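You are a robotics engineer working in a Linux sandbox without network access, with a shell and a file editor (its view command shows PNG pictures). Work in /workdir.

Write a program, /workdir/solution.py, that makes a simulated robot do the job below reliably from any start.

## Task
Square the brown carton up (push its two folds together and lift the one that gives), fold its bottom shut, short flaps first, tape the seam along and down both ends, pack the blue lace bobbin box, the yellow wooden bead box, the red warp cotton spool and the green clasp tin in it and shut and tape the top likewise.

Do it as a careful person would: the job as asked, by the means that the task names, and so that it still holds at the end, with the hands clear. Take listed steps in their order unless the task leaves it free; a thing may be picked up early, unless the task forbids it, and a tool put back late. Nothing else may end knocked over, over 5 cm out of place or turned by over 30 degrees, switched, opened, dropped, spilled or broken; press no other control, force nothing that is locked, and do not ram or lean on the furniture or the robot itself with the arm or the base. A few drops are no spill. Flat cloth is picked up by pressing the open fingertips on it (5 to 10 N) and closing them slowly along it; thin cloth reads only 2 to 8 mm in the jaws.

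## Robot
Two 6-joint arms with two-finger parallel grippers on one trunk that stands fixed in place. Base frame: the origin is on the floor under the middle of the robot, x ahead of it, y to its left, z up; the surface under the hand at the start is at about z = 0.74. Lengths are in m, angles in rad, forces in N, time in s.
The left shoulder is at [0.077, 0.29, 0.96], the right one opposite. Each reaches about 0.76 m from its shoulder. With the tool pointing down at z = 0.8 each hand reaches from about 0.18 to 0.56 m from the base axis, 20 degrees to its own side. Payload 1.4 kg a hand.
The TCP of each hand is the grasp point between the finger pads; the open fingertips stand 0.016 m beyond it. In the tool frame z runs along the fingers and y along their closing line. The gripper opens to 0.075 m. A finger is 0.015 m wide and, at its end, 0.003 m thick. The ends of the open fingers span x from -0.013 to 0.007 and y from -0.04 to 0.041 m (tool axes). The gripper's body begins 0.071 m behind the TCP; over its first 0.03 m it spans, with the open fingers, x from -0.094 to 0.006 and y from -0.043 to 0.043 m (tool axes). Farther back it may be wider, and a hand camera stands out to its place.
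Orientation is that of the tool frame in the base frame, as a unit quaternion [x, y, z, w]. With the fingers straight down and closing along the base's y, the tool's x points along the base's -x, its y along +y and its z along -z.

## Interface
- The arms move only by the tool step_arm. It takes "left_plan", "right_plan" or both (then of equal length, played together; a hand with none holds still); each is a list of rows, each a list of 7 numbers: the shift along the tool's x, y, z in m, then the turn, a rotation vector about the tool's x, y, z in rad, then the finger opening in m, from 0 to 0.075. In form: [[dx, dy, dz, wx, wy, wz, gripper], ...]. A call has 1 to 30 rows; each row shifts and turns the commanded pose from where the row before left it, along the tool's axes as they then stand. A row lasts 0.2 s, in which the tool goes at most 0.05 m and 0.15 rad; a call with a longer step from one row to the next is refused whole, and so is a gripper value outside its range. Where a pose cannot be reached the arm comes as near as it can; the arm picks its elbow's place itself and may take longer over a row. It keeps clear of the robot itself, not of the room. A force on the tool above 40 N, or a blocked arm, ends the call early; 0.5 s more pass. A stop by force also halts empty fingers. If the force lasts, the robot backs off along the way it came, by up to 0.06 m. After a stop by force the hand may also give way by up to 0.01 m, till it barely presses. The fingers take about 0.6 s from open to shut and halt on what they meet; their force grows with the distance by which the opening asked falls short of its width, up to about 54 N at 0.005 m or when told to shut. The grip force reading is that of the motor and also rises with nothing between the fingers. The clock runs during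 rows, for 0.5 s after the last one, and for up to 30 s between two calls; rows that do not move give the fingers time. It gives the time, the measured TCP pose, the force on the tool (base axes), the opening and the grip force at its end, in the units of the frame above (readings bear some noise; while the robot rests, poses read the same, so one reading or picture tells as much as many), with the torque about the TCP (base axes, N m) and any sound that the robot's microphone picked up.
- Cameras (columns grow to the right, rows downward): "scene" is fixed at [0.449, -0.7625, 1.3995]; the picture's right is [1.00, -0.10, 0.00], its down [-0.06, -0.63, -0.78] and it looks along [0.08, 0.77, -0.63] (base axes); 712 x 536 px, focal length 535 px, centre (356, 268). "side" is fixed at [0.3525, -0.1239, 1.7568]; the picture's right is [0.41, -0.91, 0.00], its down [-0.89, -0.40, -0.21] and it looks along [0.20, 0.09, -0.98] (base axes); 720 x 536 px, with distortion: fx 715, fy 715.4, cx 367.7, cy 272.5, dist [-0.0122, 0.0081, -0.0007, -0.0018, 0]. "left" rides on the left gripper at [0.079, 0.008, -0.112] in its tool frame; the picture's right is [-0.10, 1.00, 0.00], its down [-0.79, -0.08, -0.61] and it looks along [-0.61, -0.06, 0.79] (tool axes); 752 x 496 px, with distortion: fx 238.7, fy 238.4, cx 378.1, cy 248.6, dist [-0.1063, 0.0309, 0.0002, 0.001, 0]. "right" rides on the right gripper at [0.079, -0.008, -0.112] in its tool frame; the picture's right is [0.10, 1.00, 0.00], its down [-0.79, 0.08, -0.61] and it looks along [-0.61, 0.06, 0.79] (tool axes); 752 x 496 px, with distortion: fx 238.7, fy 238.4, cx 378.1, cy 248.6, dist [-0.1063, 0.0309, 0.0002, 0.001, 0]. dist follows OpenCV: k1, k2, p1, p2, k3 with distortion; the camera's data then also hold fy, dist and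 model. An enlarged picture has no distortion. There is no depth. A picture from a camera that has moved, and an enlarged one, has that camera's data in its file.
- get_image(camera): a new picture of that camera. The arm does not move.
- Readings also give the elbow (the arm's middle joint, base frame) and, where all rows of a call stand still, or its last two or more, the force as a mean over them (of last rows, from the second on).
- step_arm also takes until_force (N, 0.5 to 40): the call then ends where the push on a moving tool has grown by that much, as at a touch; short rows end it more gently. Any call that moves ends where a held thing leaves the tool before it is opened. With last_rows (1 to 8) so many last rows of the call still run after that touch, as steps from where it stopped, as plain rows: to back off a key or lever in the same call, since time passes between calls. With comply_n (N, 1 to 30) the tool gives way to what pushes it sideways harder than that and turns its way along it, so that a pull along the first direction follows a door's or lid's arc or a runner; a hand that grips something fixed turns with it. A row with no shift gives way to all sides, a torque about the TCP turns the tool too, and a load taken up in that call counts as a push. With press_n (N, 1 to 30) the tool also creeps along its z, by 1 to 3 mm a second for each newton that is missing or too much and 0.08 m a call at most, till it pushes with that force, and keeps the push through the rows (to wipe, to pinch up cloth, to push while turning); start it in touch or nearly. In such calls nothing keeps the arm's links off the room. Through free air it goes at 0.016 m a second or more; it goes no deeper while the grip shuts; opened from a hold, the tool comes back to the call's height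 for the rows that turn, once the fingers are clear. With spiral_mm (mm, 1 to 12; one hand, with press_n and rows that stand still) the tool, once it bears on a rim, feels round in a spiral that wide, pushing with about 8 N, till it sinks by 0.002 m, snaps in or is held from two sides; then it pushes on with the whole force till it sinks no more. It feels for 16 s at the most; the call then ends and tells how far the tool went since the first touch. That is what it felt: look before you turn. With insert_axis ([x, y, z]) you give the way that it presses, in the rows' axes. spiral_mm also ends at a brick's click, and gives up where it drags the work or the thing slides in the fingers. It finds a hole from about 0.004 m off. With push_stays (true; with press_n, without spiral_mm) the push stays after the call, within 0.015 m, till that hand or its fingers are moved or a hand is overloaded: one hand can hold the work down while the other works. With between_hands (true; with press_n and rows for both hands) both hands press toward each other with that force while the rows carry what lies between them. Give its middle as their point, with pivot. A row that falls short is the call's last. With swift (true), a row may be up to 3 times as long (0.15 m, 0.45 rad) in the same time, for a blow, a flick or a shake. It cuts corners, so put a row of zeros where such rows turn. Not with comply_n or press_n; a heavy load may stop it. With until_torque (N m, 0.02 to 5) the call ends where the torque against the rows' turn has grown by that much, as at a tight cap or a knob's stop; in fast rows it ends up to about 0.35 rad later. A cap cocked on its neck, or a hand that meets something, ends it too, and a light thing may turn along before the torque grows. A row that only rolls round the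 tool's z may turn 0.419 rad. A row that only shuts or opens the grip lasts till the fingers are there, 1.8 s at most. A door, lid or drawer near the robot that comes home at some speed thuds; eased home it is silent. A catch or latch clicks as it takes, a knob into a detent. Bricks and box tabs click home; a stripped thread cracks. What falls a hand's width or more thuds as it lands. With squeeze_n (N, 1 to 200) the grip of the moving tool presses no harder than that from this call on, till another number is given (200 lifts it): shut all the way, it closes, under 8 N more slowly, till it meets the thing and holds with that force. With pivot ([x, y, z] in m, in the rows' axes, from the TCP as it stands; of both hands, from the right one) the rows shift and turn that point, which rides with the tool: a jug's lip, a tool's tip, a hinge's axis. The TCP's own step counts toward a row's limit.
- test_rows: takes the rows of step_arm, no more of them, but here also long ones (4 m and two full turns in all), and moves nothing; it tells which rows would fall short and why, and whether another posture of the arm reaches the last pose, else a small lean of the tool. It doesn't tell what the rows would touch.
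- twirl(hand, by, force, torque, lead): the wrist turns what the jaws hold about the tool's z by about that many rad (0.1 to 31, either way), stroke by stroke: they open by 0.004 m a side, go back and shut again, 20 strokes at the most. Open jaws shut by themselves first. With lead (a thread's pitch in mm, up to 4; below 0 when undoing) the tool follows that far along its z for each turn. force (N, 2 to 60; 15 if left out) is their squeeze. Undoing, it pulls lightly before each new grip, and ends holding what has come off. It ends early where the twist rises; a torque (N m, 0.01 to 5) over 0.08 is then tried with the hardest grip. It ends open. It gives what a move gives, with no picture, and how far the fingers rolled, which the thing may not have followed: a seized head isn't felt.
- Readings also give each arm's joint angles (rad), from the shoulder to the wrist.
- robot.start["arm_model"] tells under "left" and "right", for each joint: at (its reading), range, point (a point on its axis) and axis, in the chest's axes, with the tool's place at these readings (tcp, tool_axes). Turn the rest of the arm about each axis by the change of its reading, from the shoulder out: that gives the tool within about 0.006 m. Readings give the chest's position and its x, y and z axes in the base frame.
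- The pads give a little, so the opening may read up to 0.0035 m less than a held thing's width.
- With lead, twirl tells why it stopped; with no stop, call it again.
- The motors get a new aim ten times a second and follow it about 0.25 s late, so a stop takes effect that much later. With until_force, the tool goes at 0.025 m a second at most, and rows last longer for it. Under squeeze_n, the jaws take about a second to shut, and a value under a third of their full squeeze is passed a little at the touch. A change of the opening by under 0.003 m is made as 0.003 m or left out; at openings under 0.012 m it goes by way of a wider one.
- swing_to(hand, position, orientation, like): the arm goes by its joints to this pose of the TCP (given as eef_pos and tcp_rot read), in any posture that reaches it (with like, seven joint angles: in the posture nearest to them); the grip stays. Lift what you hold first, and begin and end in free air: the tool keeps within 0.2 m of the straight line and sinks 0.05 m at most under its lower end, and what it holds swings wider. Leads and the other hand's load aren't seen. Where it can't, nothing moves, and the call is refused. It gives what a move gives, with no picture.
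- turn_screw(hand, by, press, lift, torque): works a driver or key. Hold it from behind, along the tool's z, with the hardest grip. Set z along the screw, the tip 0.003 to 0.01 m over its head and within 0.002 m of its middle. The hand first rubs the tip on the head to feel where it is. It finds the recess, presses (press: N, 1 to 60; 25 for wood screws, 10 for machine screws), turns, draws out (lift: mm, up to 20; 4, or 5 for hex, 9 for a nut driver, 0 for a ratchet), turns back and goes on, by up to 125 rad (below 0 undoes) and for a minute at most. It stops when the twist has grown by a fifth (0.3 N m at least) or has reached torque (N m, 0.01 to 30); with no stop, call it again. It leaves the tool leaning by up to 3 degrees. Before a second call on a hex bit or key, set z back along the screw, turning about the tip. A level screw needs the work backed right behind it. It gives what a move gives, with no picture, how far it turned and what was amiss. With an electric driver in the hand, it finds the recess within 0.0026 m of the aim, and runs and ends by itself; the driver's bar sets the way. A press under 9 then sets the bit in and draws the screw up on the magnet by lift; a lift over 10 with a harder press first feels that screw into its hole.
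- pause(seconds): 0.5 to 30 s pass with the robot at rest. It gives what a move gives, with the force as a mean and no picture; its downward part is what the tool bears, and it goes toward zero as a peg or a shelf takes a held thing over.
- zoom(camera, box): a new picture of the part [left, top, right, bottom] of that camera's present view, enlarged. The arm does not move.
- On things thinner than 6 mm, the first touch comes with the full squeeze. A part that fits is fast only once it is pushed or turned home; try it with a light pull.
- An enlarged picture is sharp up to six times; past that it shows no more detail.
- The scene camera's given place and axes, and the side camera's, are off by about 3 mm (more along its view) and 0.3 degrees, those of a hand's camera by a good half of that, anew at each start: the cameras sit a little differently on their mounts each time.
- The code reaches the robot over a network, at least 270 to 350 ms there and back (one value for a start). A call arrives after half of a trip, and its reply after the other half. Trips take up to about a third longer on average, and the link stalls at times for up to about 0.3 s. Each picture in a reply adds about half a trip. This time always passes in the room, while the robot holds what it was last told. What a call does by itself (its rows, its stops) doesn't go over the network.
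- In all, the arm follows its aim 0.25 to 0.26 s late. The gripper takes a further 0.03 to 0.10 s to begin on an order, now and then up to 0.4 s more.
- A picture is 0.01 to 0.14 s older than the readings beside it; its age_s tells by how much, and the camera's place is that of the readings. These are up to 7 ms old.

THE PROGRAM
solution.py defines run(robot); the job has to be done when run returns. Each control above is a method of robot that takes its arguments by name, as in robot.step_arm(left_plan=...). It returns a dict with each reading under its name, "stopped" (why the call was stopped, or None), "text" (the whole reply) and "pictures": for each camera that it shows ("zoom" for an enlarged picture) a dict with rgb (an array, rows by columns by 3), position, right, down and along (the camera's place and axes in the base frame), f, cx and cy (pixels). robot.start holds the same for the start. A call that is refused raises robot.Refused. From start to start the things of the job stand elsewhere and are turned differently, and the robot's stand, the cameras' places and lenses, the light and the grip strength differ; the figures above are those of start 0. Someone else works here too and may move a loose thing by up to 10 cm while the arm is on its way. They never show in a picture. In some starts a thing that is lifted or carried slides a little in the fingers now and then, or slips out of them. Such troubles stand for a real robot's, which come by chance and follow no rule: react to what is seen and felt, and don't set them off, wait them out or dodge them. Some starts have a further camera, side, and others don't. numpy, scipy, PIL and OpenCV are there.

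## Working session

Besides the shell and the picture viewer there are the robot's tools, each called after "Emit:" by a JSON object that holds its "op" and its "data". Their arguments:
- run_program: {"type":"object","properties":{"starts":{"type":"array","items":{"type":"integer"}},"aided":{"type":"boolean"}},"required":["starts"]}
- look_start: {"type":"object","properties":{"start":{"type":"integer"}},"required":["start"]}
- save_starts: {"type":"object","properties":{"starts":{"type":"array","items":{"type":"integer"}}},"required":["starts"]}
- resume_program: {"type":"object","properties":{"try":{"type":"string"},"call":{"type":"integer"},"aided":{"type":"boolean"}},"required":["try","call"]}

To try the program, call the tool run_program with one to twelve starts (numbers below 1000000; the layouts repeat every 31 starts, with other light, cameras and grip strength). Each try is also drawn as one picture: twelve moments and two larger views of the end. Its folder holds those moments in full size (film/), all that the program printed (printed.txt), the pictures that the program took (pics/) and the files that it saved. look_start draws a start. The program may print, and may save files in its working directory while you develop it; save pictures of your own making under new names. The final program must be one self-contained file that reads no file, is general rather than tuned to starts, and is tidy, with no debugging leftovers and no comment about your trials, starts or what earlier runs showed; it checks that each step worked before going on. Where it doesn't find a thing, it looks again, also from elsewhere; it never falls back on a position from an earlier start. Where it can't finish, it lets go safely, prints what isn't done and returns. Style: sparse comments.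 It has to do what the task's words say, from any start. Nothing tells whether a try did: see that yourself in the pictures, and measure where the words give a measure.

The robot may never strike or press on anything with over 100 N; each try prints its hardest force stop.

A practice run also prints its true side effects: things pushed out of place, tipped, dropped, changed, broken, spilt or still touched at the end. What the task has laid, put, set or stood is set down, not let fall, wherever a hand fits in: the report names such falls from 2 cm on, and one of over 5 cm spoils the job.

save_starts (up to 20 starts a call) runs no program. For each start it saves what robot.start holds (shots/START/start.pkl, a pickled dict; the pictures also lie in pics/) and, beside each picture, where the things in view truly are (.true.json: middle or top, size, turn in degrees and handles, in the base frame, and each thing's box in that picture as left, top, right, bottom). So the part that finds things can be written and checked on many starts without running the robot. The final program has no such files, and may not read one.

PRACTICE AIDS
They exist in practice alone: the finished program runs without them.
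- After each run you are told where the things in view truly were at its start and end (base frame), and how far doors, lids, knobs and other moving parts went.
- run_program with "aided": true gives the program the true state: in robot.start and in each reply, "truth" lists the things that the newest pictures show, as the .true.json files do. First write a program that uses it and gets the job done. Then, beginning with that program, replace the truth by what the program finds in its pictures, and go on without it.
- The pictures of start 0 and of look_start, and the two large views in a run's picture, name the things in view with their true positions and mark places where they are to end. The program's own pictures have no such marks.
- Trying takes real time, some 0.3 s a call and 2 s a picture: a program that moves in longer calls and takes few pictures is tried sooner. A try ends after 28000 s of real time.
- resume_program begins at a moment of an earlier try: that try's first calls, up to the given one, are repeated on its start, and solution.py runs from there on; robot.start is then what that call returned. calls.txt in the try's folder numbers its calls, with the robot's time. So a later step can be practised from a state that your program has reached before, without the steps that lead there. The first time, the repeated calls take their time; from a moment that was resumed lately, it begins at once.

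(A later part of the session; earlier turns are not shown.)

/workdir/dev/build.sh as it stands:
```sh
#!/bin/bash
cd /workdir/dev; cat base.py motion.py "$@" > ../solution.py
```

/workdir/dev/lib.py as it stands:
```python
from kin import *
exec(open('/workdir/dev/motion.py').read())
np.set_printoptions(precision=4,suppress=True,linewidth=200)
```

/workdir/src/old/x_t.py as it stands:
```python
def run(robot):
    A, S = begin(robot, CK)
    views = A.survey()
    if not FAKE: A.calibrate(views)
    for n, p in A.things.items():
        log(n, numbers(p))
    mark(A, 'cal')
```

```bash
cd /workdir; cat src/e_find.py src/f_carton.py
```

```text
# ---------------------------------------------------------------- finding things

CELL = 0.005
GRID = np.stack(np.meshgrid(np.arange(0.1, 0.95, CELL), np.arange(-0.8, 0.6, CELL), indexing='ij'), axis=-1)
FAULT_SPREAD = vec(0.008, 0.015, 0.02, 0.035, 0.025, 0.045, 0.008, 0.008, 0.008, 0.004, 0.004, 0.004)
SURVEY = {'left': rad([(26, 8, 94, 62, 86, -51), (-1, 10, 109, 44, 54, -87), (81, 9, 134, 36, 145, -93),
                       (75, -1, 140, 13, 136, -83), (-8, -23, 147, 44, 40, 87), (37, 27, 86, 54, 90, 40)]),
          'right': rad([(18, 10, 100, 59, 94, -33), (7, 5, 124, 33, 77, -85), (62, -29, 147, 58, 139, -102),
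                        (40, -7, 114, 61, 130, 14), (-15, 31, 88, 76, 52, 93), (-30, -2, 151, 8, 39, 96)])}


def on_table(x):
    return flat_pose((x[0], x[1], TABLE), x[2])


def numbers(pose):
    return vec(pose.p[0], pose.p[1], pose.yaw)


class Plan:
    """The table from above, put together from several views."""

    def __init__(self, views, height=0.02):
        points = np.dstack([GRID, np.full(GRID.shape[:2], TABLE + height)])
        self.colours = [v.sample(v.rgb, v.project(points)) / v.grey for v in views]
        self.weights = [v.sees(points.reshape(-1, 3)).reshape(GRID.shape[:2]) * v.focal[0] ** 2 * max(v.pose.p[2] - TABLE - height, 0)
                        / np.linalg.norm(points - v.pose.p, axis=2) ** 3 for v in views]
        self.known = sum(self.weights) > 0

    def share(self, test):
        return (sum(w * test(c) for c, w in zip(self.colours, self.weights)) / (sum(self.weights) + 1e-9)).astype(np.float32)

    def spots(self, parts, period=np.pi, many=3):
        """The likeliest places of a thing on the grey table, best first."""
        parts = [(np.vstack(solids), self.share(paint.covers)) for solids, paint, _ in parts if isinstance(paint, Paint)]
        span = int(max(np.linalg.norm(corners[:, :2], axis=1).max() for corners, _ in parts) / CELL) + 6
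        yaws = np.arange(0, period, rad(6 if span > 25 else 18))
        scores = np.zeros((len(yaws), *GRID.shape[:2]))
        for score, yaw in zip(scores, yaws):
            for corners, share in parts:
                inside = np.zeros((2 * span + 1,) * 2, np.uint8)
                corners = flat_pose((0, 0, 0), yaw)(corners)[:, 1::-1] / CELL + span
                cv2.fillConvexPoly(inside, cv2.convexHull(np.rint(corners).astype(np.int32)), 1)
                around = cv2.dilate(inside, np.ones((11, 11))) - inside
                score += cv2.filter2D(share, -1, inside / inside.sum() - around / around.sum(), borderType=cv2.BORDER_CONSTANT)
        best = scores.max(axis=0) * np.minimum(ndimage.uniform_filter(self.share(GREY.covers), 2 * span + 9) / 0.35, 1)
        peaks = np.argwhere((best == ndimage.maximum_filter(best, 15)) & (best > 0.04))
        peaks = sorted(map(tuple, peaks), key=lambda p: -best[p])[:many]
        log('   spots', [(GRID[p], round(best[p], 2)) for p in peaks])
        return [on_table((*GRID[p], yaws[scores[:, p[0], p[1]].argmax()])) for p in peaks]


def slots_side(views, pose):
    """The flat carton's pose, turned so that the slots of its upper layer lie on its left half."""
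    def darkness(y):
        total = 0
        for v in views:
            line = pose([(x, y, 0.01) for x in (-0.11, -0.09, -0.07, 0.07, 0.09, 0.11)])
            across = line[v.sees(line)][:, None] + np.arange(-0.012, 0.0121, 0.001)[:, None] * pose.R[:, 1]
            light = v.sample(v.rgb, v.project(across))[..., 0]
            total += (1 - light.min(axis=1) / (np.median(light, axis=1) + 1)).sum()
        return total
    return pose if darkness(0.03) > darkness(-0.03) else pose.turned(UP, np.pi)


def locate(views, parts, guess, spread=(0.015, 0.15), reach=24):
    fit = Fit(views, lambda x: moved(flat_pose((x[0], x[1], guess.p[2]), x[2]), parts), numbers(guess), np.repeat(spread, (2, 1))).solve(reach)
    return flat_pose((*fit.x[:2], guess.p[2]), fit.x[2]), fit


def find(views, name, plan=None):
    """The thing's pose on the table, or None."""
    plan = plan or Plan(views)
    best, most = None, 0.4
    for guess in plan.spots(SHAPES[name], 2 * np.pi if name == 'gun' else np.pi):
        pose, fit = locate(views, SHAPES[name], guess, (0.012, 0.2))
        if name == 'carton':
            pose, fit = locate(views, SHAPES[name], slots_side(views, pose), (0.005, 0.03), 8)
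        log('   find', name, numbers(pose), round(fit.support, 2), int(fit.hits.sum()))
        if fit.support > most and fit.hits.sum() > 15:
            best, most = pose, fit.support
        if most > 0.6:
            break
    return best


class Robot(Arms):
    """The arms and the cameras, and where the things are."""

    def __init__(self, robot):
        super().__init__(robot)
        pictures = robot.start['pictures']
        self.mount = {h: self.reading(h).inv() * camera_pose(pictures[h]) for h in HANDS}
        self.fixed = {c: (camera_pose(p), (0.003, 0.005)) for c, p in pictures.items() if c not in HANDS}
        self.things, self.carton = {}, None
        self.load = {h: NOTHING for h in HANDS}

    def view(self, camera, pic):
        balls = {h: arm_balls(h, self.read(h), self.opening(h), self.load[h]) for h in HANDS}
        if camera in self.fixed:
            pose, slack = self.fixed[camera]
            return View(pic, pose, np.vstack(list(balls.values())) + (0, 0, 0, 0.018), camera, slack)
        pose = self.read(camera) * self.mount[camera]
        own = balls.pop(camera)
        own = own[np.linalg.norm(own[:, :3] - pose.p, axis=1) > own[:, 3] + 0.078] + (0, 0, 0, 0.008)
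        view = View(pic, pose, np.vstack([own, balls.popitem()[1] + (0, 0, 0, 0.018)]), camera)
        view.reading = self.reading(camera)
        return view

    def look(self, *cameras):
        return [self.view(c, self.robot.get_image(camera=c)['pictures'][c]) for c in cameras]

    def aim(self, view, fault):
        return actual(view.name, view.reading, fault) * self.mount[view.name]

    def adopt(self, hand, fault, views):
        self.correct(hand, fault)
        for v in views:
            if v.name == hand:
                pose = self.aim(v, fault)
                v.balls, v.pose = placed(pose * v.pose.inv(), v.balls), pose

    def calibrate(self, views):
        """Finds the things, and from their outlines in all views the faults of the arms."""
        carton = Plan(views, 0.01).spots(SHAPES['carton'])
        if not carton:
            raise Trouble('no flat carton is in sight')
        x, spread = numbers(carton[0]), (0.012, 0.012, 0.06)
        for h in 'right', 'left':
            fit = Fit([v for v in views if v.name == h or v.name in self.fixed], lambda x: moved(on_table(x), SHAPES['carton']),
                      np.r_[x, np.zeros(12)], np.r_[spread, FAULT_SPREAD],
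                      lambda x, v: self.aim(v, x[3:]) if v.name == h else v.pose).solve(42)
            log('   arm', h, fit.x, fit.support)
            x, spread = fit.x[:3], (0.004, 0.004, 0.015)
            self.adopt(h, fit.x[3:], views)
        plan = Plan(views)
        found = {name: pose for name in SHAPES if (pose := find(views, name, plan))}
        if 'carton' not in found:
            raise Trouble('the flat carton is not seen clearly')
        faults = lambda x, h: x[12:24] if h == 'right' else x[:12]
        fit = Fit(views, lambda x: [p for k, name in enumerate(found) for p in moved(on_table(x[24 + 3 * k:]), SHAPES[name])],
                  np.r_[np.zeros(24), np.ravel([numbers(p) for p in found.values()])],
                  np.r_[FAULT_SPREAD, FAULT_SPREAD, (0.02, 0.02, 0.1) * len(found)],
                  lambda x, v: self.aim(v, faults(x, v.name)) if v.name in HANDS else v.pose)
        fit.all[:24] = np.r_[self.fault['left'], self.fault['right']]
        fit.improve(12).improve(6).improve(4)
        log('   all', fit.x[:12], fit.x[12:24], round(fit.support, 2), (fit.hits.sum(axis=1) / (fit.counts.sum(axis=1) + 1)).round(2))
        for h in HANDS:
            self.adopt(h, faults(fit.x, h), views)
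        for k, v in enumerate(views):
            if v.name in self.fixed:
                self.fixed[v.name] = fit.camera(k), (0.0015, 0.0015)
        self.things.update({name: on_table(fit.x[24 + 3 * k:]) for k, name in enumerate(found)})
        return fit

    def feel(self, **poses):
        """Lowers the fingertips onto the table, and corrects their length by the height at which they bear."""
        self.move(**{h: p.shifted(0.008 * UP) for h, p in poses.items()}, step=0.02)
        for depth in np.arange(0.002, 0.025, 0.005):
            self.move(**{h: p.shifted(-depth * UP) for h, p in poses.items()}, rest=1)
            for h in [h for h, p in poses.items() if self.read(h).p[2] - p.p[2] + depth > 0.0055]:
                tips = placed(self.read(h), hand_balls(self.opening(h)))
                longer = ((tips[:, 2] - tips[:, 3]).min() - TABLE) / -poses.pop(h).R[2, 2]
                log('   longer', h, longer)
                self.mount[h] = self.mount[h].shifted((0, 0, -longer))
                self.correct(h, self.fault[h] + longer * np.eye(12)[11])
            if not poses:
                return
        raise Trouble('a fingertip found no table to stand on')

    def survey(self):
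        views = [self.view(c, pic) for c, pic in self.robot.start['pictures'].items()]
        for left, right in zip(SURVEY['left'], SURVEY['right']):
            go(self, [PLATFORM, (flat_pose((0.5, 0, TABLE), 0), (0.5, 0.8, 0.06))], left=tool('left', left), right=tool('right', right))
            views += self.look(*HANDS)
        return views


# ---------------------------------------------------------------- watching the carton

class Carton:
    """The opened carton: its pose, its skew and the angles of the flaps at both ends."""

    def __init__(self, pose, skew=0.0, upper=(0, 0, 0, 0), lower=(0, 0, 0, 0)):
        self.pose, self.skew, self.upper, self.lower = pose, skew, np.array(upper, float), np.array(lower, float)
        self.support = 0.0

    def parts(self):
        return moved(self.pose, open_carton(self.skew, self.upper, self.lower))

    def boxes(self):
        corners = self.pose.inv()(np.vstack(self.parts()[0][0]))
        low, high = corners.min(axis=0), corners.max(axis=0)
        return [(Pose(self.pose((low + high) / 2), self.pose.R), (high - low) / 2)]

    def fitted(self, views, loose=(0.06,) * 4, spread=(0.012, 0.012, 0.08, 0.04), reach=30):
        def carton(x):
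            return Carton(self.pose.turned(UP, x[2]).shifted((x[0], x[1], 0)), x[3], x[4:8], x[8:])
        fit = Fit(views, lambda x: carton(x).parts(), np.r_[0, 0, 0, self.skew, self.upper, self.lower],
                  np.r_[spread, loose, (0.04,) * 4]).solve(reach)
        found = carton(fit.x)
        found.support, found.error = fit.support, fit.error
        log('   carton', found.pose.p, np.degrees([bearing(found.pose.R[:, 1]) - np.pi / 2, found.skew, *found.upper, *found.lower]).round(),
            round(fit.support, 2), fit.error[:3], [(v.name, int(h), int(c)) for v, h, c in zip(views, fit.hits[:, 0], fit.counts[:, 0])])
        return found


def watching(hand, target, distance=0.25, lean=rad(38), aside=0.0):
    out = heading(bearing(target - shoulder(hand)) + aside)
    R = frame(mix(-UP, out, lean), -out)
    return eased(hand, Pose(target - R @ (-0.01, 0, distance), R))


def step_back(A, target):
    go(A, room(A), left=watching('left', target, 0.28, rad(48), rad(-20)), right=watching('right', target, aside=rad(8)),
       grip={h: OPEN for h in HANDS})
    return look_all(A)


def room(A, *without):
    """Boxes that the hands keep clear of."""
    boxes = [PLATFORM]
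    for name, pose in A.things.items():
        if name not in without:
            corners = np.vstack([s for solids, _, _ in SHAPES[name] for s in solids])
            boxes.append((Pose(pose((corners.min(axis=0) + corners.max(axis=0)) / 2), pose.R), np.ptp(corners, axis=0) / 2))
    return boxes + (A.carton.boxes() if A.carton and 'carton' not in without else [])


def look_all(A):
    return A.look(*HANDS, *A.fixed)


def inspect(A, **loose):
    """Steps back from the opened carton and measures it."""
    A.carton = A.carton.fitted(step_back(A, A.carton.pose((0, 0, -0.05))), **loose)
    truth(A)
    return A.carton
```

```bash
cd /workdir; cat src/g_square.py src/h_fold.py src/j_turn.py
```

```text
# ---------------------------------------------------------------- squaring

SQUARING = on_table((0.45, -0.17, rad(3)))


def see_flat(A):
    A.things['carton'], fit = locate(step_back(A, A.things['carton'].p), SHAPES['carton'], A.things['carton'])
    log('   flat', numbers(A.things['carton']), fit.support)


def drag(A, start, goal):
    """Slides the flat carton under two fingertips."""
    across = heading(np.pi / 2 + start.yaw - start.toward(goal, 0.5).yaw)
    spots = {h: start.inv()(start.p - SIDE[h] * 0.095 * across + 0.009 * UP) for h in HANDS}

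    def pose(h, place, lift=0.0, over=0.0):
        out = unit((place(spots[h]) - shoulder(h)) * (1, 1, 0))
        beyond = over * unit(goal(spots[h]) - start(spots[h]))
        return tip_pose(place(spots[h]) + lift * UP + beyond, mix(-UP, out, leans[h]), -out)

    leans = {h: rad(10) for h in HANDS}
    for h in HANDS:
        while leans[h] < rad(40) and margin(h, [pose(h, p, lift) for p in (start, goal) for lift in (0, 0.06)]) < rad(8):
            leans[h] += rad(4)

    go(A, room(A), **{h: pose(h, start, 0.05) for h in HANDS}, grip={h: 0 for h in HANDS})
    A.move(*[pose(h, start, 0.002) for h in HANDS])
    A.move(*[[pose(h, start)] * 5 + [pose(h, start.toward(goal, k / 4)) for k in range(1, 5)] + [pose(h, goal, 0, 0.012)]
             for h in HANDS], step=0.009, press_n=7)
    A.move(*[pose(h, goal, 0.06) for h in HANDS])
    for h in HANDS:
        A.reset(h)
    A.things['carton'] = goal


def square(A):
    """The left hand stops the left fold, the right hand pushes the right one and lifts it over."""
    flat = A.things['carton']
    v, u = flat.R[:, 0], -flat.R[:, 1]
    origin = flat.p - 0.07 * u
    fold_error = 0.0

    def blocker(gap, lift=0.0, tilt=27, push=0.0):
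        pose = tip_pose(origin - (gap + 0.103) * u + (lift + 0.001) * UP, mix(-UP, u, rad(tilt)), -v)
        return leaning('left', pose, push * (u - 0.3 * UP))

    def lifter(angle, lean=0, push=0.0, down=0.0, lift=0.0, gap=0.0):
        fold = origin + (0.1 + gap + fold_error) * u + (0.006 + lift) * UP + 0.14 * mix(u, UP, rad(angle))
        z = mix(-UP, u, rad(lean))
        pose = tip_pose(fold + 0.011 * z + 0.0142 * mix(u, UP, rad(lean)), z, u)
        return leaning('right', pose, -push * u - down * UP, fold)

    def squeeze(*rows):
        A.move([blocker(0.01, -0.003, push=0.65 * f) for _, _, f in rows], [lifter(*row) for row in rows], step=0.012, turn=0.05)
        return np.linalg.norm(A.read('right')((-0.013, 0, 0.01)) - A.read('left')((0, 0, TIP)))

    go(A, room(A), left=blocker(0.012, 0.05), right=lifter(2, lift=0.05, gap=0.012), grip={'left': 0, 'right': 0.045})
    A.feel(left=blocker(0.012), right=lifter(2, gap=0.012))
    for lean in -10, -14, -7:
        A.move(blocker(0.012, -0.003), lifter(2, lean, gap=0.012, lift=0.003))
        A.move(right=lifter(2, lean, gap=-0.038 - fold_error, lift=0.003), step=0.008, rest=1)
        fold_error += (A.read('right').p - lifter(2, lean).p) @ u
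        shut = squeeze((2, lean, 7), (2, lean, 15), (3, lean, 20))
        closer = shut - squeeze((7, lean, 23), (7, lean - 6, 23), (8, lean + 4, 23), (16, lean, 21), (26, lean, 17), (36, lean, 11))
        log('   closer', fold_error, closer)
        if 0.002 < closer < 0.03:
            break
        if closer > 0.03:
            raise Trouble('the fold slipped from the finger')
        squeeze((26, lean, 10), (14, lean, 10), (4, lean, 8), (3, lean, 0))
        A.move(blocker(0.022, 0.002), lifter(2, lean, gap=0.02, lift=0.01), step=0.012)
    else:
        raise Trouble('the carton does not open')
    squeeze((45, -5, 7))
    plan = (55, -3, 6, 1), (65, 2, 5.5, 3), (75, 8, 5, 6), (85, 12, 4.5, 8)
    A.move(blocker(0.012, -0.002, 45), [lifter(*row) for row in plan], step=0.015)
    A.move([blocker(0.05, 0.02, 45), blocker(0.13, 0.2, 20)], step=0.04)
    plan = (95, 15, 3.5, 9), (105, 18, 2.5, 9), (115, 20, 1.5, 9), (125, 20, 1, 8), (134, 20, 1, 9)
    A.move(right=[lifter(*row) for row in plan], step=0.012)
    A.pause(4)
    plan = (130, 5), (115, 5), (100, 4), (90, 2)
    A.move(right=[lifter(a, 20, 1, down) for a, down in plan] + [lifter(85, lift=0.06, gap=0.02)], step=0.015)
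    del A.things['carton']
    A.carton = Carton(Pose(origin + fold_error * u - 0.05 * v + 0.0715 * UP, frame(-v, UP)))


# ---------------------------------------------------------------- standing it up

def flap_grip(pose, pitch, tilt=0.0, flap=None):
    """The right hand on the +x flap of a carton that is tilted about its lowest edge."""
    hinge = Pose((0.0715, 0.03, 0), np.eye(3)).turned((0, 1, 0), -tilt, (-0.073, 0, TABLE - pose.p[2])).p
    return pose * Pose(hinge - 0.058 * rot_y(pitch)[:, 0], frame(rot_y(pitch) @ heading(rad(10)), (0, -1, 0)))


def stand_up(A, goal):
    """Lifts the lying carton by its upper flap and sets it down on its far end."""
    lying = A.carton.pose
    edge = Pose(lying((0.0715, 0.03 + 0.07 * A.carton.skew, 0.07)), np.column_stack([-lying.R[:, 2], lying.R[:, 1], UP]))
    z = heading(rad(10))
    grip = edge * tip_pose((0.028, 0, 0), z, np.cross(z, UP)).turned((0, 1, 0), rad(35), (0, 0, 0))
    at = lambda ahead, up: grip.shifted(edge.R @ (ahead, 0, up))
    go(A, room(A), right=at(-0.05, 0), grip={'right': 0.07})
    A.move(right=at(0.008, 0), step=0.015)
    A.move(right=at(0.012, 0.025), step=0.008, grip={'right': 0}, rest=3)
    log('   flap', A.opening('right'))
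    A.move(right=at(0.03, 0.1), step=0.02)
    pitch = rad(80)
    above = flap_grip(goal, pitch, rad(22)).shifted(0.02 * UP)
    A.move(right=[A.cmd['right'].toward(above, 0.5).shifted(0.03 * UP), above], step=0.02)
    A.move(right=[flap_grip(goal, pitch, rad(t)) for t in (22, 15, 8, 0)], step=0.012, rest=1)
    A.jaws(right=0.04)
    A.move(right=[eased('right', A.cmd['right'].shifted(d * UP)) for d in (0.03, 0.06)])
    A.carton = Carton(goal, 0, (0, 0, 0, 0), A.carton.lower)


# ---------------------------------------------------------------- folding the flaps

def short_pose(box, hand, angle, gap=0.003, push=0.0, arm=0.043, opening=0.065):
    """The inner fingertip behind a short flap at that angle; the outer finger hangs outside the end wall."""
    s = -SIDE[hand]
    R = frame((np.tan(rad(30)), -s * np.tan(rad(20)), -1), -heading(rad(-10 * s)))
    flap = Pose((0, s * 0.1015, -0.003), rot((1, 0, 0), s * rad(angle)))
    tip = flap((0.015, s * gap, arm))
    pose = box * Pose(tip + s * R[:, 1] * opening / 2, R).back(TIP)
    return leaning(hand, pose, (box * flap).R @ (0, -s * push, 0), box(tip))


def fold_short(A, goal, most=157):
    """Creases each short flap against its end wall, and with both in the fingers brings the carton to the goal."""
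    box = A.carton.pose
    at = lambda h, *a, **k: short_pose(box, h, *a, **k)
    pinch = 0.043 * np.sin(rad(most)) + 0.0042
    shut = lambda h, place: short_pose(place, h, most, 0.0015, opening=pinch)
    plan = (0, 0), (10, 2.5), (20, 4.2), (30, 3.8), (45, 3.5), (60, 3.2), (75, 3.2), (90, 3.3), (115, 3.5)
    against = [max(0, f * np.cos(rad(a))) for a, f in plan]
    go(A, room(A), left=at('left', 0, 0.03), right=at('right', 0, 0.03, arm=-0.012), grip={h: 0.065 for h in HANDS})
    A.move([at('left', a, push=f) for a, f in plan], [at('right', 0, push=f, arm=-0.012) for f in against], step=0.01)
    A.move(shut('left', box), at('right', 0, 0.02), grip={'left': pinch}, step=0.02, rest=1)
    A.move([leaning('left', shut('left', box), -f * box.R[:, 1]) for f in against], [at('right', a, push=f) for a, f in plan], step=0.01)
    A.move(right=shut('right', box), grip={'right': pinch}, step=0.02, rest=1)
    show(A, at=box.p, size=0.25)
    A.move(*[[shut(h, box.toward(goal, k / 4)) for k in range(5)] for h in HANDS], step=0.01, rest=8)
    show(A, at=box.p, size=0.25)
    box = goal
    A.move(*[[at(h, a) for a in (115, 90, 70)] + [at(h, 70).back(0.05)] for h in HANDS], grip={h: 0.065 for h in HANDS}, step=0.02)
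    A.carton = Carton(goal, A.carton.skew, (*A.carton.upper[:2], rad(95), rad(95)), A.carton.lower)


def long_pose(box, hand, angle, gap=0.004, push=0.0, arm=0.053, aside=0.0):
    """The shut fingertips behind a long flap at that angle: the left hand has the far flap, the right hand the near one."""
    s = -SIDE[hand]
    inward, across, roll = rad({'left': (40, -55, 160), 'right': (40, 20, 75)}[hand])
    flap = Pose((s * 0.0715, 0, 0), rot((0, 1, 0), -s * rad(angle)))
    pose = box * tip_pose(flap((s * gap, 0.02, arm)), (-s * np.tan(inward), np.tan(across), -1), heading(roll))
    return leaning(hand, pose, (box * flap).R @ (-s * push, 0, 0) - s * aside * box.R[:, 0])


def fold_long(A):
    box = A.carton.pose
    at = lambda h, *a, **k: long_pose(box, h, *a, **k)
    plan = (0, 0), (10, 3.5), (20, 6), (30, 5.5), (45, 5), (60, 4.5), (75, 4.5), (90, 7)
    against = [f * np.cos(rad(a)) for a, f in plan]
    go(A, room(A), left=at('left', 0, 0.03, arm=0), right=at('right', 0, 0.03), grip={h: 0 for h in HANDS})
    A.move([at('left', 0, push=f, arm=-0.006) for f in against], [at('right', a, push=f) for a, f in plan], step=0.01)
    show(A, at=box.p, size=0.25)
    A.move([at('left', 0, 0.02, arm=0), at('left', 0, 0.02)], at('right', 90, push=9, arm=0.045), step=0.02)
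    A.move([at('left', a, push=f) for a, f in plan], [at('right', 90, push=9, arm=0.045, aside=0.6 * f) for f in against], step=0.01)
    show(A, at=box.p, size=0.25)
    A.pause(2)
    A.move(*[[at(h, a) for a in (90, 65, 40)] + [at(h, 30, 0.03)] for h in HANDS], step=0.015)
    A.carton.upper[:2] = rad(51)


# ---------------------------------------------------------------- turning the carton

TURNING = on_table((0.44, -0.1, 0))


def carry(A, place, angle=0.0):
    """Takes the carton by its end walls, rolls it about the seam's direction and sets it down with its middle over the place."""
    start = A.carton.pose
    corners = start.inv()(np.vstack(A.carton.parts()[0][0]))
    level = flat_pose(start((0, 0, -0.05)), bearing(start.R[:, 1]) - np.pi / 2)
    inside = level.inv() * start
    stance = {'left': (60, 80, 180), 'right': (55, 60, -30) if angle else (35, 35, -60)}

    def middle(t, lift=0.0):
        between = level.toward(place, t)
        pose = Pose(between.p, between.R @ rot_y(t * angle))
        return pose.shifted((TABLE + lift - (pose * inside)(corners)[:, 2].min()) * UP)

    def clamp(hand, t, lift=0.0, gap=0.0, force=0.0):
        pose, axes = middle(t, lift), level.toward(place, t).R
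        steep, slope, spin = rad(stance[hand])
        inward = SIDE[hand] * axes[:, 1]
        tip = pose(0.012 * rot_y(-angle / 2)[:, 2]) - (0.1045 + gap) * inward
        grip = tip_pose(tip, mix(axes @ rot_y(slope + (t - 0.5) * angle)[:, 0], inward, steep), inward)
        return leaning(hand, grip.turned(grip.R[:, 2], spin), force * inward, tip)

    both = lambda *rows: [[clamp(h, *row) for row in rows] for h in HANDS]
    go(A, room(A), **{h: clamp(h, 0, gap=0.035) for h in HANDS}, grip={'left': 0.07, 'right': 0})
    A.move(*both((0, 0, 0.004), (0, 0, 0, 3), (0, 0, 0, 8)), step=0.01)
    show(A, at=start.p, size=0.25)
    A.move(*both(*[(t, 0.012, 0, 8) for t in np.linspace(0, 0.5, 6)]), step=0.012, turn=0.06)
    show(A, at=start.p, size=0.25)
    A.move(*both(*[(t, 0.012, 0, 8) for t in np.linspace(0.6, 1, 5)]), step=0.012, turn=0.06)
    show(A, at=start.p, size=0.25)
    A.move(*both((1, -0.001, 0, 8), (1, -0.001, 0, 3), (1, 0, 0.004), (1, 0, 0.035)), step=0.008)
    A.carton.pose = middle(1) * inside


def turn_over(A):
    carry(A, TURNING)
    inspect(A)
    mark(A, 'yawed')
    carry(A, TURNING, np.pi / 2)
    inspect(A)
    mark(A, 'side')
    carry(A, TURNING, np.pi / 2)
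    old = A.carton
    A.carton = Carton(old.pose * Pose((0, 0, -0.1), rot_y(np.pi)), -old.skew, old.lower[[1, 0, 2, 3]], old.upper[[1, 0, 2, 3]])
```

```bash
cd /workdir; cat src/i_tape.py; cat src/dev.py; cat src/build.sh last.sh logs.sh
```

```text
# ---------------------------------------------------------------- taping

def gun_grip(back, tilt, side):
    return Pose((-back, 0.033, -0.007), frame((np.sin(tilt), 0, -np.cos(tilt)), (side, 0, 0)))


CARRY_GRIP, WORK_GRIP = gun_grip(0.22, 0, -1), gun_grip(0.19, rad(25), 1)
GUN_READY = rad(58)
GUN_BALLS = np.array([(-0.105, 0.058, 0, 0.059), (0, 0, 0, 0.03), (-0.04, 0.02, 0, 0.035), (-0.27, 0.033, 0, 0.022)])


def see_gun(A):
    guess = A.things['gun']
    go(A, room(A), right=watching('right', guess.p, 0.2, rad(30)), grip={'right': 0.05})
    pose, fit = locate(A.look('right', *A.fixed), SHAPES['gun'], guess)
    log('   gun', numbers(guess), numbers(pose), fit.support, A.robot.now.get('red tape gun', {}).get('centre'))
    A.things['gun'] = pose


def grasp_gun(A, grip):
    pose = A.things['gun'] * GUN_MIDDLE * grip
    go(A, room(A), right=pose.back(0.08), grip={'right': 0.05})
    A.move(right=pose, rest=1)
    A.jaws(right=0)
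    return pose


def shift_gun(A, goal):
    start = A.things['gun']
    grasp_gun(A, CARRY_GRIP)
    way = [start.toward(goal, k / 4) * GUN_MIDDLE * CARRY_GRIP for k in range(5)]
    A.move(right=[p.shifted(0.012 * UP) for p in way] + way[-1:], step=0.02)
    A.jaws(right=0.05)
    A.move(right=A.cmd['right'].back(0.08))
    A.things['gun'] = goal


def take_gun(A):
    see_gun(A)
    if abs(wrap(A.things['gun'].yaw - GUN_READY)) > rad(10):
        shift_gun(A, flat_pose(A.things['gun'].p, GUN_READY))
    pose = grasp_gun(A, WORK_GRIP)
    A.move(right=pose.shifted(0.15 * UP))
    A.load['right'] = placed(WORK_GRIP.inv(), GUN_BALLS)


def lay_gun(A):
    pose = A.things['gun'] * GUN_MIDDLE * WORK_GRIP
    go(A, room(A, 'gun'), right=pose.shifted(0.12 * UP))
    A.move(right=pose.shifted(0.03 * UP))
    A.move(right=pose, step=0.01, rest=1)
    A.jaws(right=0.05)
    A.load['right'] = NOTHING
    A.move(right=pose.back(0.08))


def gun_pose(roller, along, lean):
    """The gun upright over its roller, its handle leaning back from the way it goes."""
    down, side = -mix(UP, along, rad(lean)), np.cross(UP, along)
    return Pose(roller, np.column_stack([down, np.cross(side, down), side]))


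def taper(box, y, z, lean, force=(0, 0), x=0.0):
    roller = box((x, y, z))
    gun = gun_pose(roller, box.R[:, 1], lean)
    return leaning('right', leaning('right', gun * WORK_GRIP, 5.3 * UP, gun((-0.11, 0.05, 0))), box.R @ (0, *force), roller)


def hold_pose(box, z, y=0.075, force=0.0, against=0.0):
    return leaning('left', box * tip_pose((0, y, z), (0, -np.tan(rad(42)), -1), (0, 1, 0)), -force * UP - against * box.R[:, 1])


def keep_pose(box, z, force=0.0, y=0.04):
    return leaning('left', box * tip_pose((0.05, y, z), (-1, -0.9, -1), (0, 1, 0)), -force * UP)


def tape(A):
    """The left hand holds the flaps down; the gun goes up one end, along the seam and down the other end."""
    box = A.carton.pose
    at = lambda *a, **k: taper(box, *a, **k)
    take_gun(A)
    go(A, room(A), left=hold_pose(box, 0.08), grip={'left': 0.06})
    A.move(left=hold_pose(box, 0.045), step=0.012)
    A.move(left=[hold_pose(box, z, force=f) for z, f in ((0.035, 3), (0.02, 7), (0.006, 14))], step=0.008)
    A.carton.upper[:2] = np.pi / 2
    go(A, room(A, 'gun'), right=at(-0.17, -0.04, 0, x=-0.03))
    mark(A, 'gun')
    lay_tape(A)


def lay_tape(A):
    box = A.carton.pose
    at = lambda *a, **k: taper(box, *a, **k)
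    hold = lambda against: hold_pose(box, 0.006, force=16, against=against)
    A.move([hold(0), hold(0), hold(5)], [at(-0.135, -0.062, 0), at(-0.115, -0.062, 0), at(-0.115, -0.062, 0, (7, 0))], step=0.008, rest=4)
    where(A)
    for z in -0.05, -0.035, -0.02:
        A.move(right=at(-0.115, z, 0, (7, 1)), step=0.006)
        where(A)
    A.move([hold(5), hold(4), hold(3), hold(1), hold(0)], [at(-0.115, -0.01, 0, (7, 1))]
           + [at(-0.103 - 0.012 * np.cos(a), 0.003 + 0.011 * np.sin(a), 5, (6 - 5 * np.sin(a), -7 * np.sin(a))) for a in rad([0, 30, 60, 90])]
           + [at(-0.02, 0.013, 10, (0.5, -8))], step=0.008)
    where(A)
    A.move(left=[hold_pose(box, 0.006, force=3), hold_pose(box, 0.03, 0.08)], step=0.012)
    A.move(left=keep_pose(box, 0.03), grip={'left': 0})
    A.move(left=[keep_pose(box, 0.005), keep_pose(box, 0.003, 12)], step=0.008)
    A.move(right=[at(0.04, 0.013, 15, (0.5, -7)), at(0.09, 0.013, 20, (0.5, -6)), at(0.108, 0.013, 25, (0, -2)), at(0.13, 0.008, 35),
                  at(0.13, -0.015, 58)], step=0.009)
    where(A)
    A.move(right=[at(0.113, -0.015, 58), at(0.113, -0.015, 58, (-3, 0)), at(0.113, -0.06, 58, (-3, -0.5))], step=0.008)
    where(A)
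    for lean in 42, 36, 31, 26:
        A.move(right=at(0.113, -0.06, lean, (-3, 0)), step=0.008)
        where(A)
        if 'snap' in A.state['text']:
            break
    A.move([keep_pose(box, 0.003, 6), keep_pose(box, 0.005), keep_pose(box, 0.05)], [at(0.14, -0.055, 40), at(0.15, 0, 30), at(0.13, 0.06, 20)], step=0.015)
    go(A, room(A, 'gun'), left=watching('left', box((0, 0.1, -0.05)), 0.28, rad(48), rad(-20)), grip={'left': OPEN})
    lay_gun(A)
# ---- dev only
import pickle, base64, zlib
np.set_printoptions(precision=4, suppress=True, linewidth=200)
LOG = open('log.txt', 'w')
REC = []


def log(*a):
    print(*a, file=LOG, flush=True)


class Proxy:
    def __init__(self, robot, n=0):
        self._r = robot
        self.n = n
        self.start = robot.start
        self.Refused = robot.Refused
        self.truth = {}; self.now = {}
        self._take(robot.start)

    def _take(self, r):
        t = r.get('truth')
        if t:
            t = t['things'] if isinstance(t, dict) else t
            self.now = {x['name']: x for x in t}
            self.truth.update(self.now)

    def __getattr__(self, name):
        f = getattr(self._r, name)
        def call(**kw):
            r = f(**kw)
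            self.n += 1
            self._take(r)
            return r
        return call


_send = Arms.send


def send(self, track, **options):
    for h, t in track.items():
        m = margin(h, t)
        if m < 0.026:
            k = int(np.argmin([joints(h, p)[1] for p in t]))
            log('   !!MARGIN', h, round(np.degrees(m), 1), 'call', self.robot.n + 1, 'row', k, np.round(np.degrees(joints(h, t[k])[0])))
    n = max(map(len, track.values()))
    at = lambda h, k: actual(h, track[h][k], self.fault[h]) if h in track else self.cmd[h]
    apart = min((clear_of_balls(*[arm_balls(h, at(h, k), self.grip[h]) for h in HANDS]), k) for k in range(n))
    if apart[0] < 0.015:
        log('   !!APART', round(apart[0], 3), 'row', apart[1], 'of', n, 'call', self.robot.n + 1)
    aim = {h: actual(h, t[-1], self.fault[h]) for h, t in track.items()}
    stopped = _send(self, track, **options)
    REC.append((self.robot.n, {h: (c.p, c.R) for h, c in self.cmd.items()}, {k: v for k, v in self.state.items() if k != 'pictures'}))
    extra = [l[:110] for l in self.state['text'].split('\n') if not l.startswith(('time', 'left_', 'right_', 'chest', 'stops so')) and 'joints allow' not in l]
    for h in track:
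        m = self.read(h)
        i = lambda v: ' '.join(f'{x:.0f}' for x in v)
        log(f"#{self.robot.n} t{self.state['time']:.0f} {h[0]} [{i(m.p * 1000)}] e[{i((m.p - aim[h].p) * 1000)}|"
            f"{i(np.degrees(Rot.from_matrix(m.R @ aim[h].R.T).as_rotvec()))}] F[{i(self.force(h))}] o{self.opening(h) * 1000:.1f}", extra or '')
        extra = None
    return stopped


Arms.send = send


def show(arms, cam='scene', at=None, size=0.2):
    r = arms.robot
    if at is not None:
        c = CAMS[cam]
        q = np.array([c['right'], c['down'], c['along']]) @ (np.asarray(at) - c['position'])
        x, y, w = c['cx'] + c['f'] * q[0] / q[2], c['cy'] + c['f'] * q[1] / q[2], c['f'] * size / q[2]
        H, W = c['shape']
        x, y = np.clip(x, w, W - w), np.clip(y, 0.75 * w, H - 0.75 * w)
        r.zoom(camera=cam, box=[int(x - w), int(y - 0.75 * w), int(x + w), int(y + 0.75 * w)])
    else:
        r.get_image(camera=cam)
    th = getattr(r, 'now', {})
    short = lambda n: ''.join(w[0] for w in n.split()[2:4])
    log(f'   PIC{r.n}', ' '.join(f"{short(n)}={t['now']:.0f}" for n, t in sorted(th.items()) if 'now' in t and 'carton' in n),
        *[f"{n[-6:]}{t['centre']} {t.get('yaw', '')} {t.get('tilt', '')}" for n, t in sorted(th.items()) if n in ('brown carton', 'red tape gun')])
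    return th


CAMS = {}


def truth(A):
    t = A.robot.truth
    if 'brown carton left wall' in t and 'brown carton right wall' in t:
        l, r = [vec(*t[f'brown carton {n} wall']['centre']) for n in HANDS]
        short = lambda n: ''.join(w[0] for w in n.split()[2:4])
        log('   TRUE ', (l + r) / 2, round(np.degrees(bearing(l - r)) - 90), ' '.join(f"{short(n)}={x['now']:.0f}" for n, x in sorted(t.items()) if 'now' in x and 'carton' in n))


def begin(robot, packed=None):
    """Returns the robot and a dict of saved variables."""
    if packed is None:
        arms = Robot(Proxy(robot))
        for k, c in robot.start['pictures'].items():
            CAMS[k] = {**{a: b for a, b in c.items() if a != 'rgb'}, 'shape': c['rgb'].shape[:2]}
        return arms, {}
    n, state, cams, truth, saved = loads(zlib.decompress(base64.b64decode(packed)))
    arms = Robot.__new__(Robot)
    arms.carton = None; arms.heard = ''
    arms.__dict__.update(state)
    arms.robot, arms.state = Proxy(robot, n), robot.start
    arms.robot.truth = truth
    CAMS.update(cams)
    return arms, saved


def dumps(x):
    import io
    class P(pickle.Pickler):
        def persistent_id(self, o):
            if isinstance(o, type) and globals().get(o.__name__) is o:
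                return o.__name__
    f = io.BytesIO(); P(f, protocol=2).dump(x)
    return f.getvalue()


def loads(b):
    import io
    class U(pickle.Unpickler):
        def persistent_load(self, name):
            return globals()[name]
    return U(io.BytesIO(b)).load()


def mark(arms, name, **saved):
    if not REC or REC[-1][0] != arms.robot.n:
        arms.move(right=arms.cmd['right'])
    data = (arms.robot.n, {k: v for k, v in arms.__dict__.items() if k not in ('robot', 'state')}, CAMS, arms.robot.truth, saved)
    open(f'ck_{name}.txt', 'w').write(base64.b64encode(zlib.compress(dumps(data))).decode())
    pickle.dump(REC, open('rec.pkl', 'wb'))
    log(f'== MARK {name} call {arms.robot.n}')



_view = Robot.view
VIEWS = []


def view(self, camera, pic):
    v = _view(self, camera, pic)
    VIEWS.append((self.robot.n, camera, {k: x for k, x in self.state.items() if k not in ('pictures', 'truth', 'arm_model')},
                  {k: x for k, x in pic.items() if k != 'rgb'}, v.pose.p, v.pose.R, v.balls, dict(self.robot.now)))
    pickle.dump(VIEWS, open('views.pkl', 'wb'))
    return v


Robot.view = view

FAKE = False


def where(A, cam=None, **k):
    G = A.carton.pose.inv() * A.read('right') * WORK_GRIP.inv()
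    msg = f"   roller {np.round(G.p * 1000)} lean {np.degrees(np.arctan2(-G.R[1, 0], -G.R[2, 0])):.0f} side {np.degrees(np.arcsin(G.R[0, 0])):.0f} yaw {np.degrees(np.arcsin(G.R[1, 2])):.0f}"
    if cam:
        th = show(A, cam, **k)
        if 'red tape gun' in th:
            c = A.carton.pose.inv()(th['red tape gun']['centre'])
            msg += f" true-est centre {np.round((c - G((-0.1415, 0.0505, 0))) * 1000)}"
    log(msg)


def true_box(A):
    t = A.robot.now
    g = lambda n: vec(*t[n]['centre']) if n in t else None
    l, r, f, b = g('brown carton left wall'), g('brown carton right wall'), g('brown carton'), g('brown carton back wall')
    c = (l + r) / 2 if l is not None and r is not None else (f + b) / 2 if b is not None and f is not None else None
    if c is None or f is None:
        return log('   BOX ?', l, r, f, b)
    x = unit(c - f)
    log('   BOX', c, 'roll', round(np.degrees(np.arctan2(-x[2], np.hypot(x[0], x[1])))), 'left', l, 'right', r)
#!/bin/bash
# build.sh [-r RUN NAME] files...
cd /workdir/src
CK="CK = None"
if [ "$1" = "-r" ]; then d=$(ls -d /workdir/runs/$2* | head -1); CK="CK = '$(cat $d/ck_$3.txt)'"; echo $(basename $d) $(grep "MARK $3 " $d/log.txt); shift 3; fi
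{ cat [a-w]_*.py; for f in "$@"; do cat $f; done; echo; echo "$CK"; } > ../solution.py
python3 -m py_compile ../solution.py
#!/bin/bash
# last.sh cols width [first picture index] : log + montage of the newest run
d=$(ls -d /workdir/runs/* | tail -1); echo $d; cat $d/log.txt | cut -c1-260 | tail -${4:-60}
python3 /workdir/dev/mont.py ${1:-3} ${2:-500} $(ls $d/pics/*.png | grep -v /000_ | tail -${3:-12})
#!/bin/bash
# logs.sh pattern : matching log lines of all starts of the newest run
n=$(ls /workdir/runs | tail -1 | cut -d_ -f1); date
for d in /workdir/runs/${n}_*; do echo "--- $(basename $d)"; grep -- "$1" $d/log.txt | cut -c1-${2:-200}; tail -4 $d/printed.txt | cut -c1-200; done
```

```bash
cd /workdir; cat src/x_t.py; echo ------; cat src/x_t2.py; echo ------; cat src/fake.py src/lib.py; ls runs | tail -40; ls dev
```

```text
def run(robot):
    A, S = begin(robot, CK)
    place, angle = TURNING, np.pi / 2
    start = A.carton.pose
    corners = start.inv()(np.vstack(A.carton.parts()[0][0]))
    level = flat_pose(start((0, 0, -0.05)), bearing(start.R[:, 1]) - np.pi / 2)
    inside = level.inv() * start
    stance = {'left': (60, 80, 180), 'right': (55, 60, -30) if angle else (35, 35, -60)}

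    def middle(t, lift=0.0):
        between = level.toward(place, t)
        pose = Pose(between.p, between.R @ rot_y(t * angle))
        return pose.shifted((TABLE + lift - (pose * inside)(corners)[:, 2].min()) * UP)

    def clamp(hand, t, lift=0.0, gap=0.0, force=0.0):
        pose, axes = middle(t, lift), level.toward(place, t).R
        steep, slope, spin = rad(stance[hand])
        inward = SIDE[hand] * axes[:, 1]
        tip = pose((0, 0, -0.005)) - (0.108 + gap) * inward
        grip = tip_pose(tip, mix(axes @ rot_y(slope + (t - 0.5) * angle)[:, 0], inward, steep), inward)
        return leaning(hand, grip.turned(grip.R[:, 2], spin), force * inward, tip)

    def see(name):
        log(name)
        show(A, 'side', at=start.p, size=0.25); true_box(A)
        for h in HANDS:
            log('     tips', h, [A.read(h)((-0.003, s * A.opening(h) / 2, TIP)) for s in ((-1, 1) if h == 'left' else (0,))])

    both = lambda *rows: [[clamp(h, *row) for row in rows] for h in HANDS]
    stance = {'left': (60, 80, 180), 'right': (55, 60, 0)}
    go(A, room(A), **{h: clamp(h, 0, gap=0.035) for h in HANDS}, grip={'left': 0.0, 'right': 0})
    A.move(*both((0, 0, 0.004), (0, 0, 0, 3), (0, 0, 0, 10)), step=0.01)
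    see('clamp')
    A.move(*both((0, 0.015, 0, 10)), step=0.01)
    see('lift')
    for t in 0.1, 0.2, 0.3, 0.45, 0.6, 0.8, 1:
        A.move(*both((t, 0.015, 0, 10)), step=0.012, turn=0.06)
        see(t)
------
def trial(A):
    """The left hand stops the left fold, the right hand pushes the right one and lifts it over."""
    flat = A.things['carton']
    v, u = flat.R[:, 0], -flat.R[:, 1]
    origin = flat.p - 0.07 * u
    fold_error = 0.0

    def blocker(gap, lift=0.0, tilt=27, push=0.0):
        pose = tip_pose(origin - (gap + 0.103) * u + (lift + 0.001) * UP, mix(-UP, u, rad(tilt)), -v)
        return leaning('left', pose, push * (u - 0.3 * UP))

    def lifter(angle, lean=0, push=0.0, down=0.0, lift=0.0, gap=0.0):
        fold = origin + (0.1 + gap + fold_error) * u + (0.006 + lift) * UP + 0.14 * mix(u, UP, rad(angle))
        z = mix(-UP, u, rad(lean))
        pose = tip_pose(fold + 0.011 * z + 0.0142 * mix(u, UP, rad(lean)), z, u)
        return leaning('right', pose, -push * u - down * UP, fold)

    go(A, room(A), left=blocker(0.012, 0.05), right=lifter(2, lift=0.05, gap=0.012), grip={'left': 0, 'right': 0.045})
    A.feel(left=blocker(0.012), right=lifter(2, gap=0.012))
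    A.move(blocker(0.012, -0.003), lifter(2, gap=0.012, lift=0.004))
    A.move(right=lifter(2, gap=-0.038, lift=0.004), step=0.008, rest=1)
    fold_error = (A.read('right').p - lifter(2).p) @ u
    log('   felt', fold_error)
    for lean, low, tilt, high in (0, 0.0, 27, 0), (-12, 0.0, 27, 0), (-22, 0, 27, 0), (0, 0.003, 27, 0.005), (-12, 0.0, 27, 0.005), (-12, 0, 8, 0), (10, 0, 27, 0):
        log('VARIANT', lean, low, tilt, high)
        A.move(blocker(0.016, -0.003 + high, tilt), lifter(2, lean, gap=0.012, lift=0.002), step=0.015)
        A.move(blocker(0.010, -0.003 + high, tilt), lifter(2, lean, gap=0.006, lift=low + 0.001), step=0.015)
        A.move(blocker(0.010, -0.003 + high, tilt, push=4), lifter(2, lean, 7, lift=low + 0.001), step=0.015)
        for f in 12, 17, 21:
            A.move(blocker(0.008, -0.003 + high, tilt, push=0.7 * f), lifter(6, lean, f, lift=low + 0.001), step=0.015, rest=1)
            A.look('side'); log('   lw', f, A.robot.truth['brown carton left wall']['now'], A.robot.truth['brown carton back wall']['now'])
            if A.robot.truth['brown carton left wall']['now'] > 3: break
        A.move(blocker(0.010, -0.003 + high, tilt, push=3), lifter(2, lean, 4, lift=low + 0.001), step=0.015)


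def run(robot):
    A, S = begin(robot, CK)
    trial(A)
------
"""Dry run of solution.py on a perfect robot: catches typos and reach problems."""
import sys,pickle,json,os,numpy as np
from scipy.spatial.transform import Rotation as Rot
os.makedirs('/tmp/fake',exist_ok=True); os.chdir('/tmp/fake')
s=int(sys.argv[1]); ns={'__name__':'solution'}
exec(open('/workdir/solution.py').read(),ns)
class R:
    class Refused(Exception): pass
    def __init__(r):
        r.start=pickle.load(open(f'/workdir/shots/{s}/start.pkl','rb'))
        r.start['truth']=[t for c in r.start['pictures'] for t in json.load(open(f'/workdir/shots/{s}/pics/000_{c}.true.json'))['things']]
        r.st={k:v for k,v in r.start.items() if k not in('pictures','truth')}; r.st['text']=''; r.st['heard']='rip snap'
        if ns.get('CK'):
            cmd=ns['loads'](ns['zlib'].decompress(ns['base64'].b64decode(ns['CK'])))[1]['sent']
            for h,P in cmd.items(): r.st[h+'_eef_pos']=r.start[h+'_eef_pos']=P.p; r.st[h+'_tcp_rot']=r.start[h+'_tcp_rot']=Rot.from_matrix(P.R).as_quat()
    def step_arm(r,**k):
        for h in('left','right'):
            p=np.array(r.st[h+'_eef_pos']);Q=Rot.from_quat(r.st[h+'_tcp_rot'])
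            for w in k.get(h+'_plan',[]):
                assert np.linalg.norm(w[:3])<=.0501 and np.linalg.norm(w[3:6])<=.1501,w
                p=p+Q.apply(w[:3]);Q=Q*Rot.from_rotvec(w[3:6]);r.st[h+'_opening']=w[6]
            r.st[h+'_eef_pos']=p;r.st[h+'_tcp_rot']=Q.as_quat()
        r.st['time']+=.85+.2*len(k.get('left_plan',k.get('right_plan')))
        return dict(r.st)
    def swing_to(r,**k): return dict(r.st)
    def pause(r,seconds): r.st['time']+=seconds; return dict(r.st)
    def get_image(r,camera): return {'pictures':{camera:r.start['pictures'][camera]},'truth':r.start['truth']}
    def zoom(r,camera,box): return {'pictures':{'zoom':r.start['pictures'][camera]},'truth':r.start['truth']}
ns['Robot'].feel=lambda self,**p:self.move(**p)
ns['FAKE']=True
if 'Carton' in ns: ns['Carton'].fitted=lambda self,*a,**k:self
class F: support=1
ns['locate']=lambda views,parts,guess,*a,**k:(guess,F)
if len(sys.argv)>2: exec(sys.argv[2],ns)
ns['run'](R())
L=open('log.txt').read().split('\n')
print('\n'.join(l for l in L if '!!' in l or 'MARK' in l)); print([l for l in L if l.startswith('#')][-1])
import sys, json, glob, pickle, os
from PIL import Image
for f in sorted(glob.glob('/workdir/src/[a-w]_*.py')):
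    exec(compile(open(f).read(), f, 'exec'))
np.set_printoptions(precision=4,suppress=True,linewidth=200)
deg=np.degrees
def log(*a): pass
def load(path):
    c=json.load(open(path[:-4]+'.json')); c['rgb']=np.array(Image.open(path).convert('RGB')); return c
def start_of(s):
    st=pickle.load(open(f'/workdir/shots/{s}/start.pkl','rb'))
    return st,{t['name']:t for c in st['pictures'] for t in json.load(open(f'/workdir/shots/{s}/pics/000_{c}.true.json'))['things']}
def read(st,h): return Pose(st[h+'_eef_pos'],Rot.from_quat(st[h+'_tcp_rot']).as_matrix())
def flat_true(T):
    t=T['brown carton back wall']; v=-unit(vec(*t['axis'][:2],0)); u=np.cross(v,UP)
    a,b=[vec(*T[f'brown carton back {n} flap']['centre']) for n in('bottom','top')] if 'brown carton back top flap' in T and 'brown carton back bottom flap' in T else (0*v,v)
    return flat_pose(vec(*t['centre'][:2],TABLE)-0.07*u,bearing(v))
def overlay(sights,scale=1):
    ims={}
    for view,pose,solids,tint,others in sights:
        im=ims.setdefault(id(view),cv2.resize(view.rgb.astype(np.uint8),None,fx=scale,fy=scale,interpolation=cv2.INTER_CUBIC))
        w,n=outline(view,pose,solids,others)
        if not len(w): continue
        uv=view.project(w@np.vstack(solids),pose); e=edge_profiles(view,uv,n,tint,1).max(axis=1)
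        for p,g in zip(uv,e): cv2.circle(im,tuple(int(v) for v in ((p+0.5)*scale-0.5)*16),16,(0,255,0) if g>0.5 else (255,0,255),-1,cv2.LINE_AA,4)
    return list(ims.values())
def sheet(ims,cols,w,path='/tmp/m.png'):
    ims=[cv2.resize(i,(w,int(w*i.shape[0]/i.shape[1])),interpolation=cv2.INTER_AREA) for i in ims]; h=max(i.shape[0] for i in ims)
    W=np.zeros((h*((len(ims)+cols-1)//cols),w*cols,3),np.uint8)
    for k,i in enumerate(ims): W[k//cols*h:k//cols*h+i.shape[0],k%cols*w:k%cols*w+w]=i
    Image.fromarray(W).save(path)
def run_dir(tag):
    return sorted(glob.glob(f'/workdir/runs/{tag}*'))[-1]
def recorded(tag):
    d=run_dir(tag); V=pickle.load(open(d+'/views.pkl','rb')); out=[]
    files=sorted(glob.glob(d+'/pics/*.png'),key=lambda f:int(os.path.basename(f).split('_')[0]))
    metas={f:json.load(open(f[:-4]+'.json')) for f in files}
    for n,cam,st,meta,p,R,balls,now in V:
        f=next(f for f in files if (n==0)==('/000_' in f) and np.allclose(metas[f]['position'],meta['position'],atol=2e-4) and abs(metas[f]['f']-meta['f'])<0.2); files.remove(f)
        pic=dict(meta); pic['rgb']=np.array(Image.open(f).convert('RGB')); out.append((n,cam,st,pic,Pose(p,R),balls,now))
    return out
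def resurvey(tag):
    R=recorded(tag)
    class B: pass
    b=B(); b.start=dict(R[0][2]); b.start['pictures']={r[1]:r[3] for r in R if r[0]==0}
    A=Robot(b); views=[]
    for n,cam,st,pic,*_ in R:
        if n>21: break
        A.state=st; views.append(A.view(cam,pic))
    T={}
    for r in R[:16][::-1]: T.update(r[6])
    return A,views,T
def as_seen(tag,calls=None):
    out=[]
    for n,cam,st,pic,P,balls,now in recorded(tag):
        if calls is None or n in calls:
            v=View(pic,P,balls,cam); v.n=n; v.now=now; v.state=st; out.append(v)
    return out
def paint_fit(fit,scale=1):
    return overlay([(v,fit.camera(k),s,p,o) for k,v in enumerate(fit.views) for s,p,o in fit.shapes(fit.x)],scale)
def crop(view,im,centre,size):
    s=im.shape[1]/view.rgb.shape[1]; u,v=view.project(np.array([centre]))[0]*s; w=size*view.focal[0]/np.linalg.norm(centre-view.pose.p)*s
    M=np.array([[150/w,0,150-150*u/w],[0,150/w,150-150*v/w]]); return cv2.warpAffine(im,M,(300,300),flags=cv2.INTER_AREA)
031_start24
032_start24
033_start24
034_start24
035_start24
036_start24
037_start24
038_start24
039_start24
040_start24
041_start24
042_start13
042_start24
042_start6
043_start17
043_start19
043_start24
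043_start25
043_start27
043_start28
044_start24
045_start24
046_start24
047_start24
048_start16
048_start24
048_start28
048_start6
049_start24
050_start24
051_start24
052_start24
053_start24
054_start24
055_start24
056_start24
057_start24
058_start24
059_start24
060_start24
base.py
bot0.py
build.sh
camx.py
cmd.py
exp1.py
exp2.py
exp3.py
kin.py
lib.py
mont.py
motion.py
resume.py
search1.py
stiff.py
```

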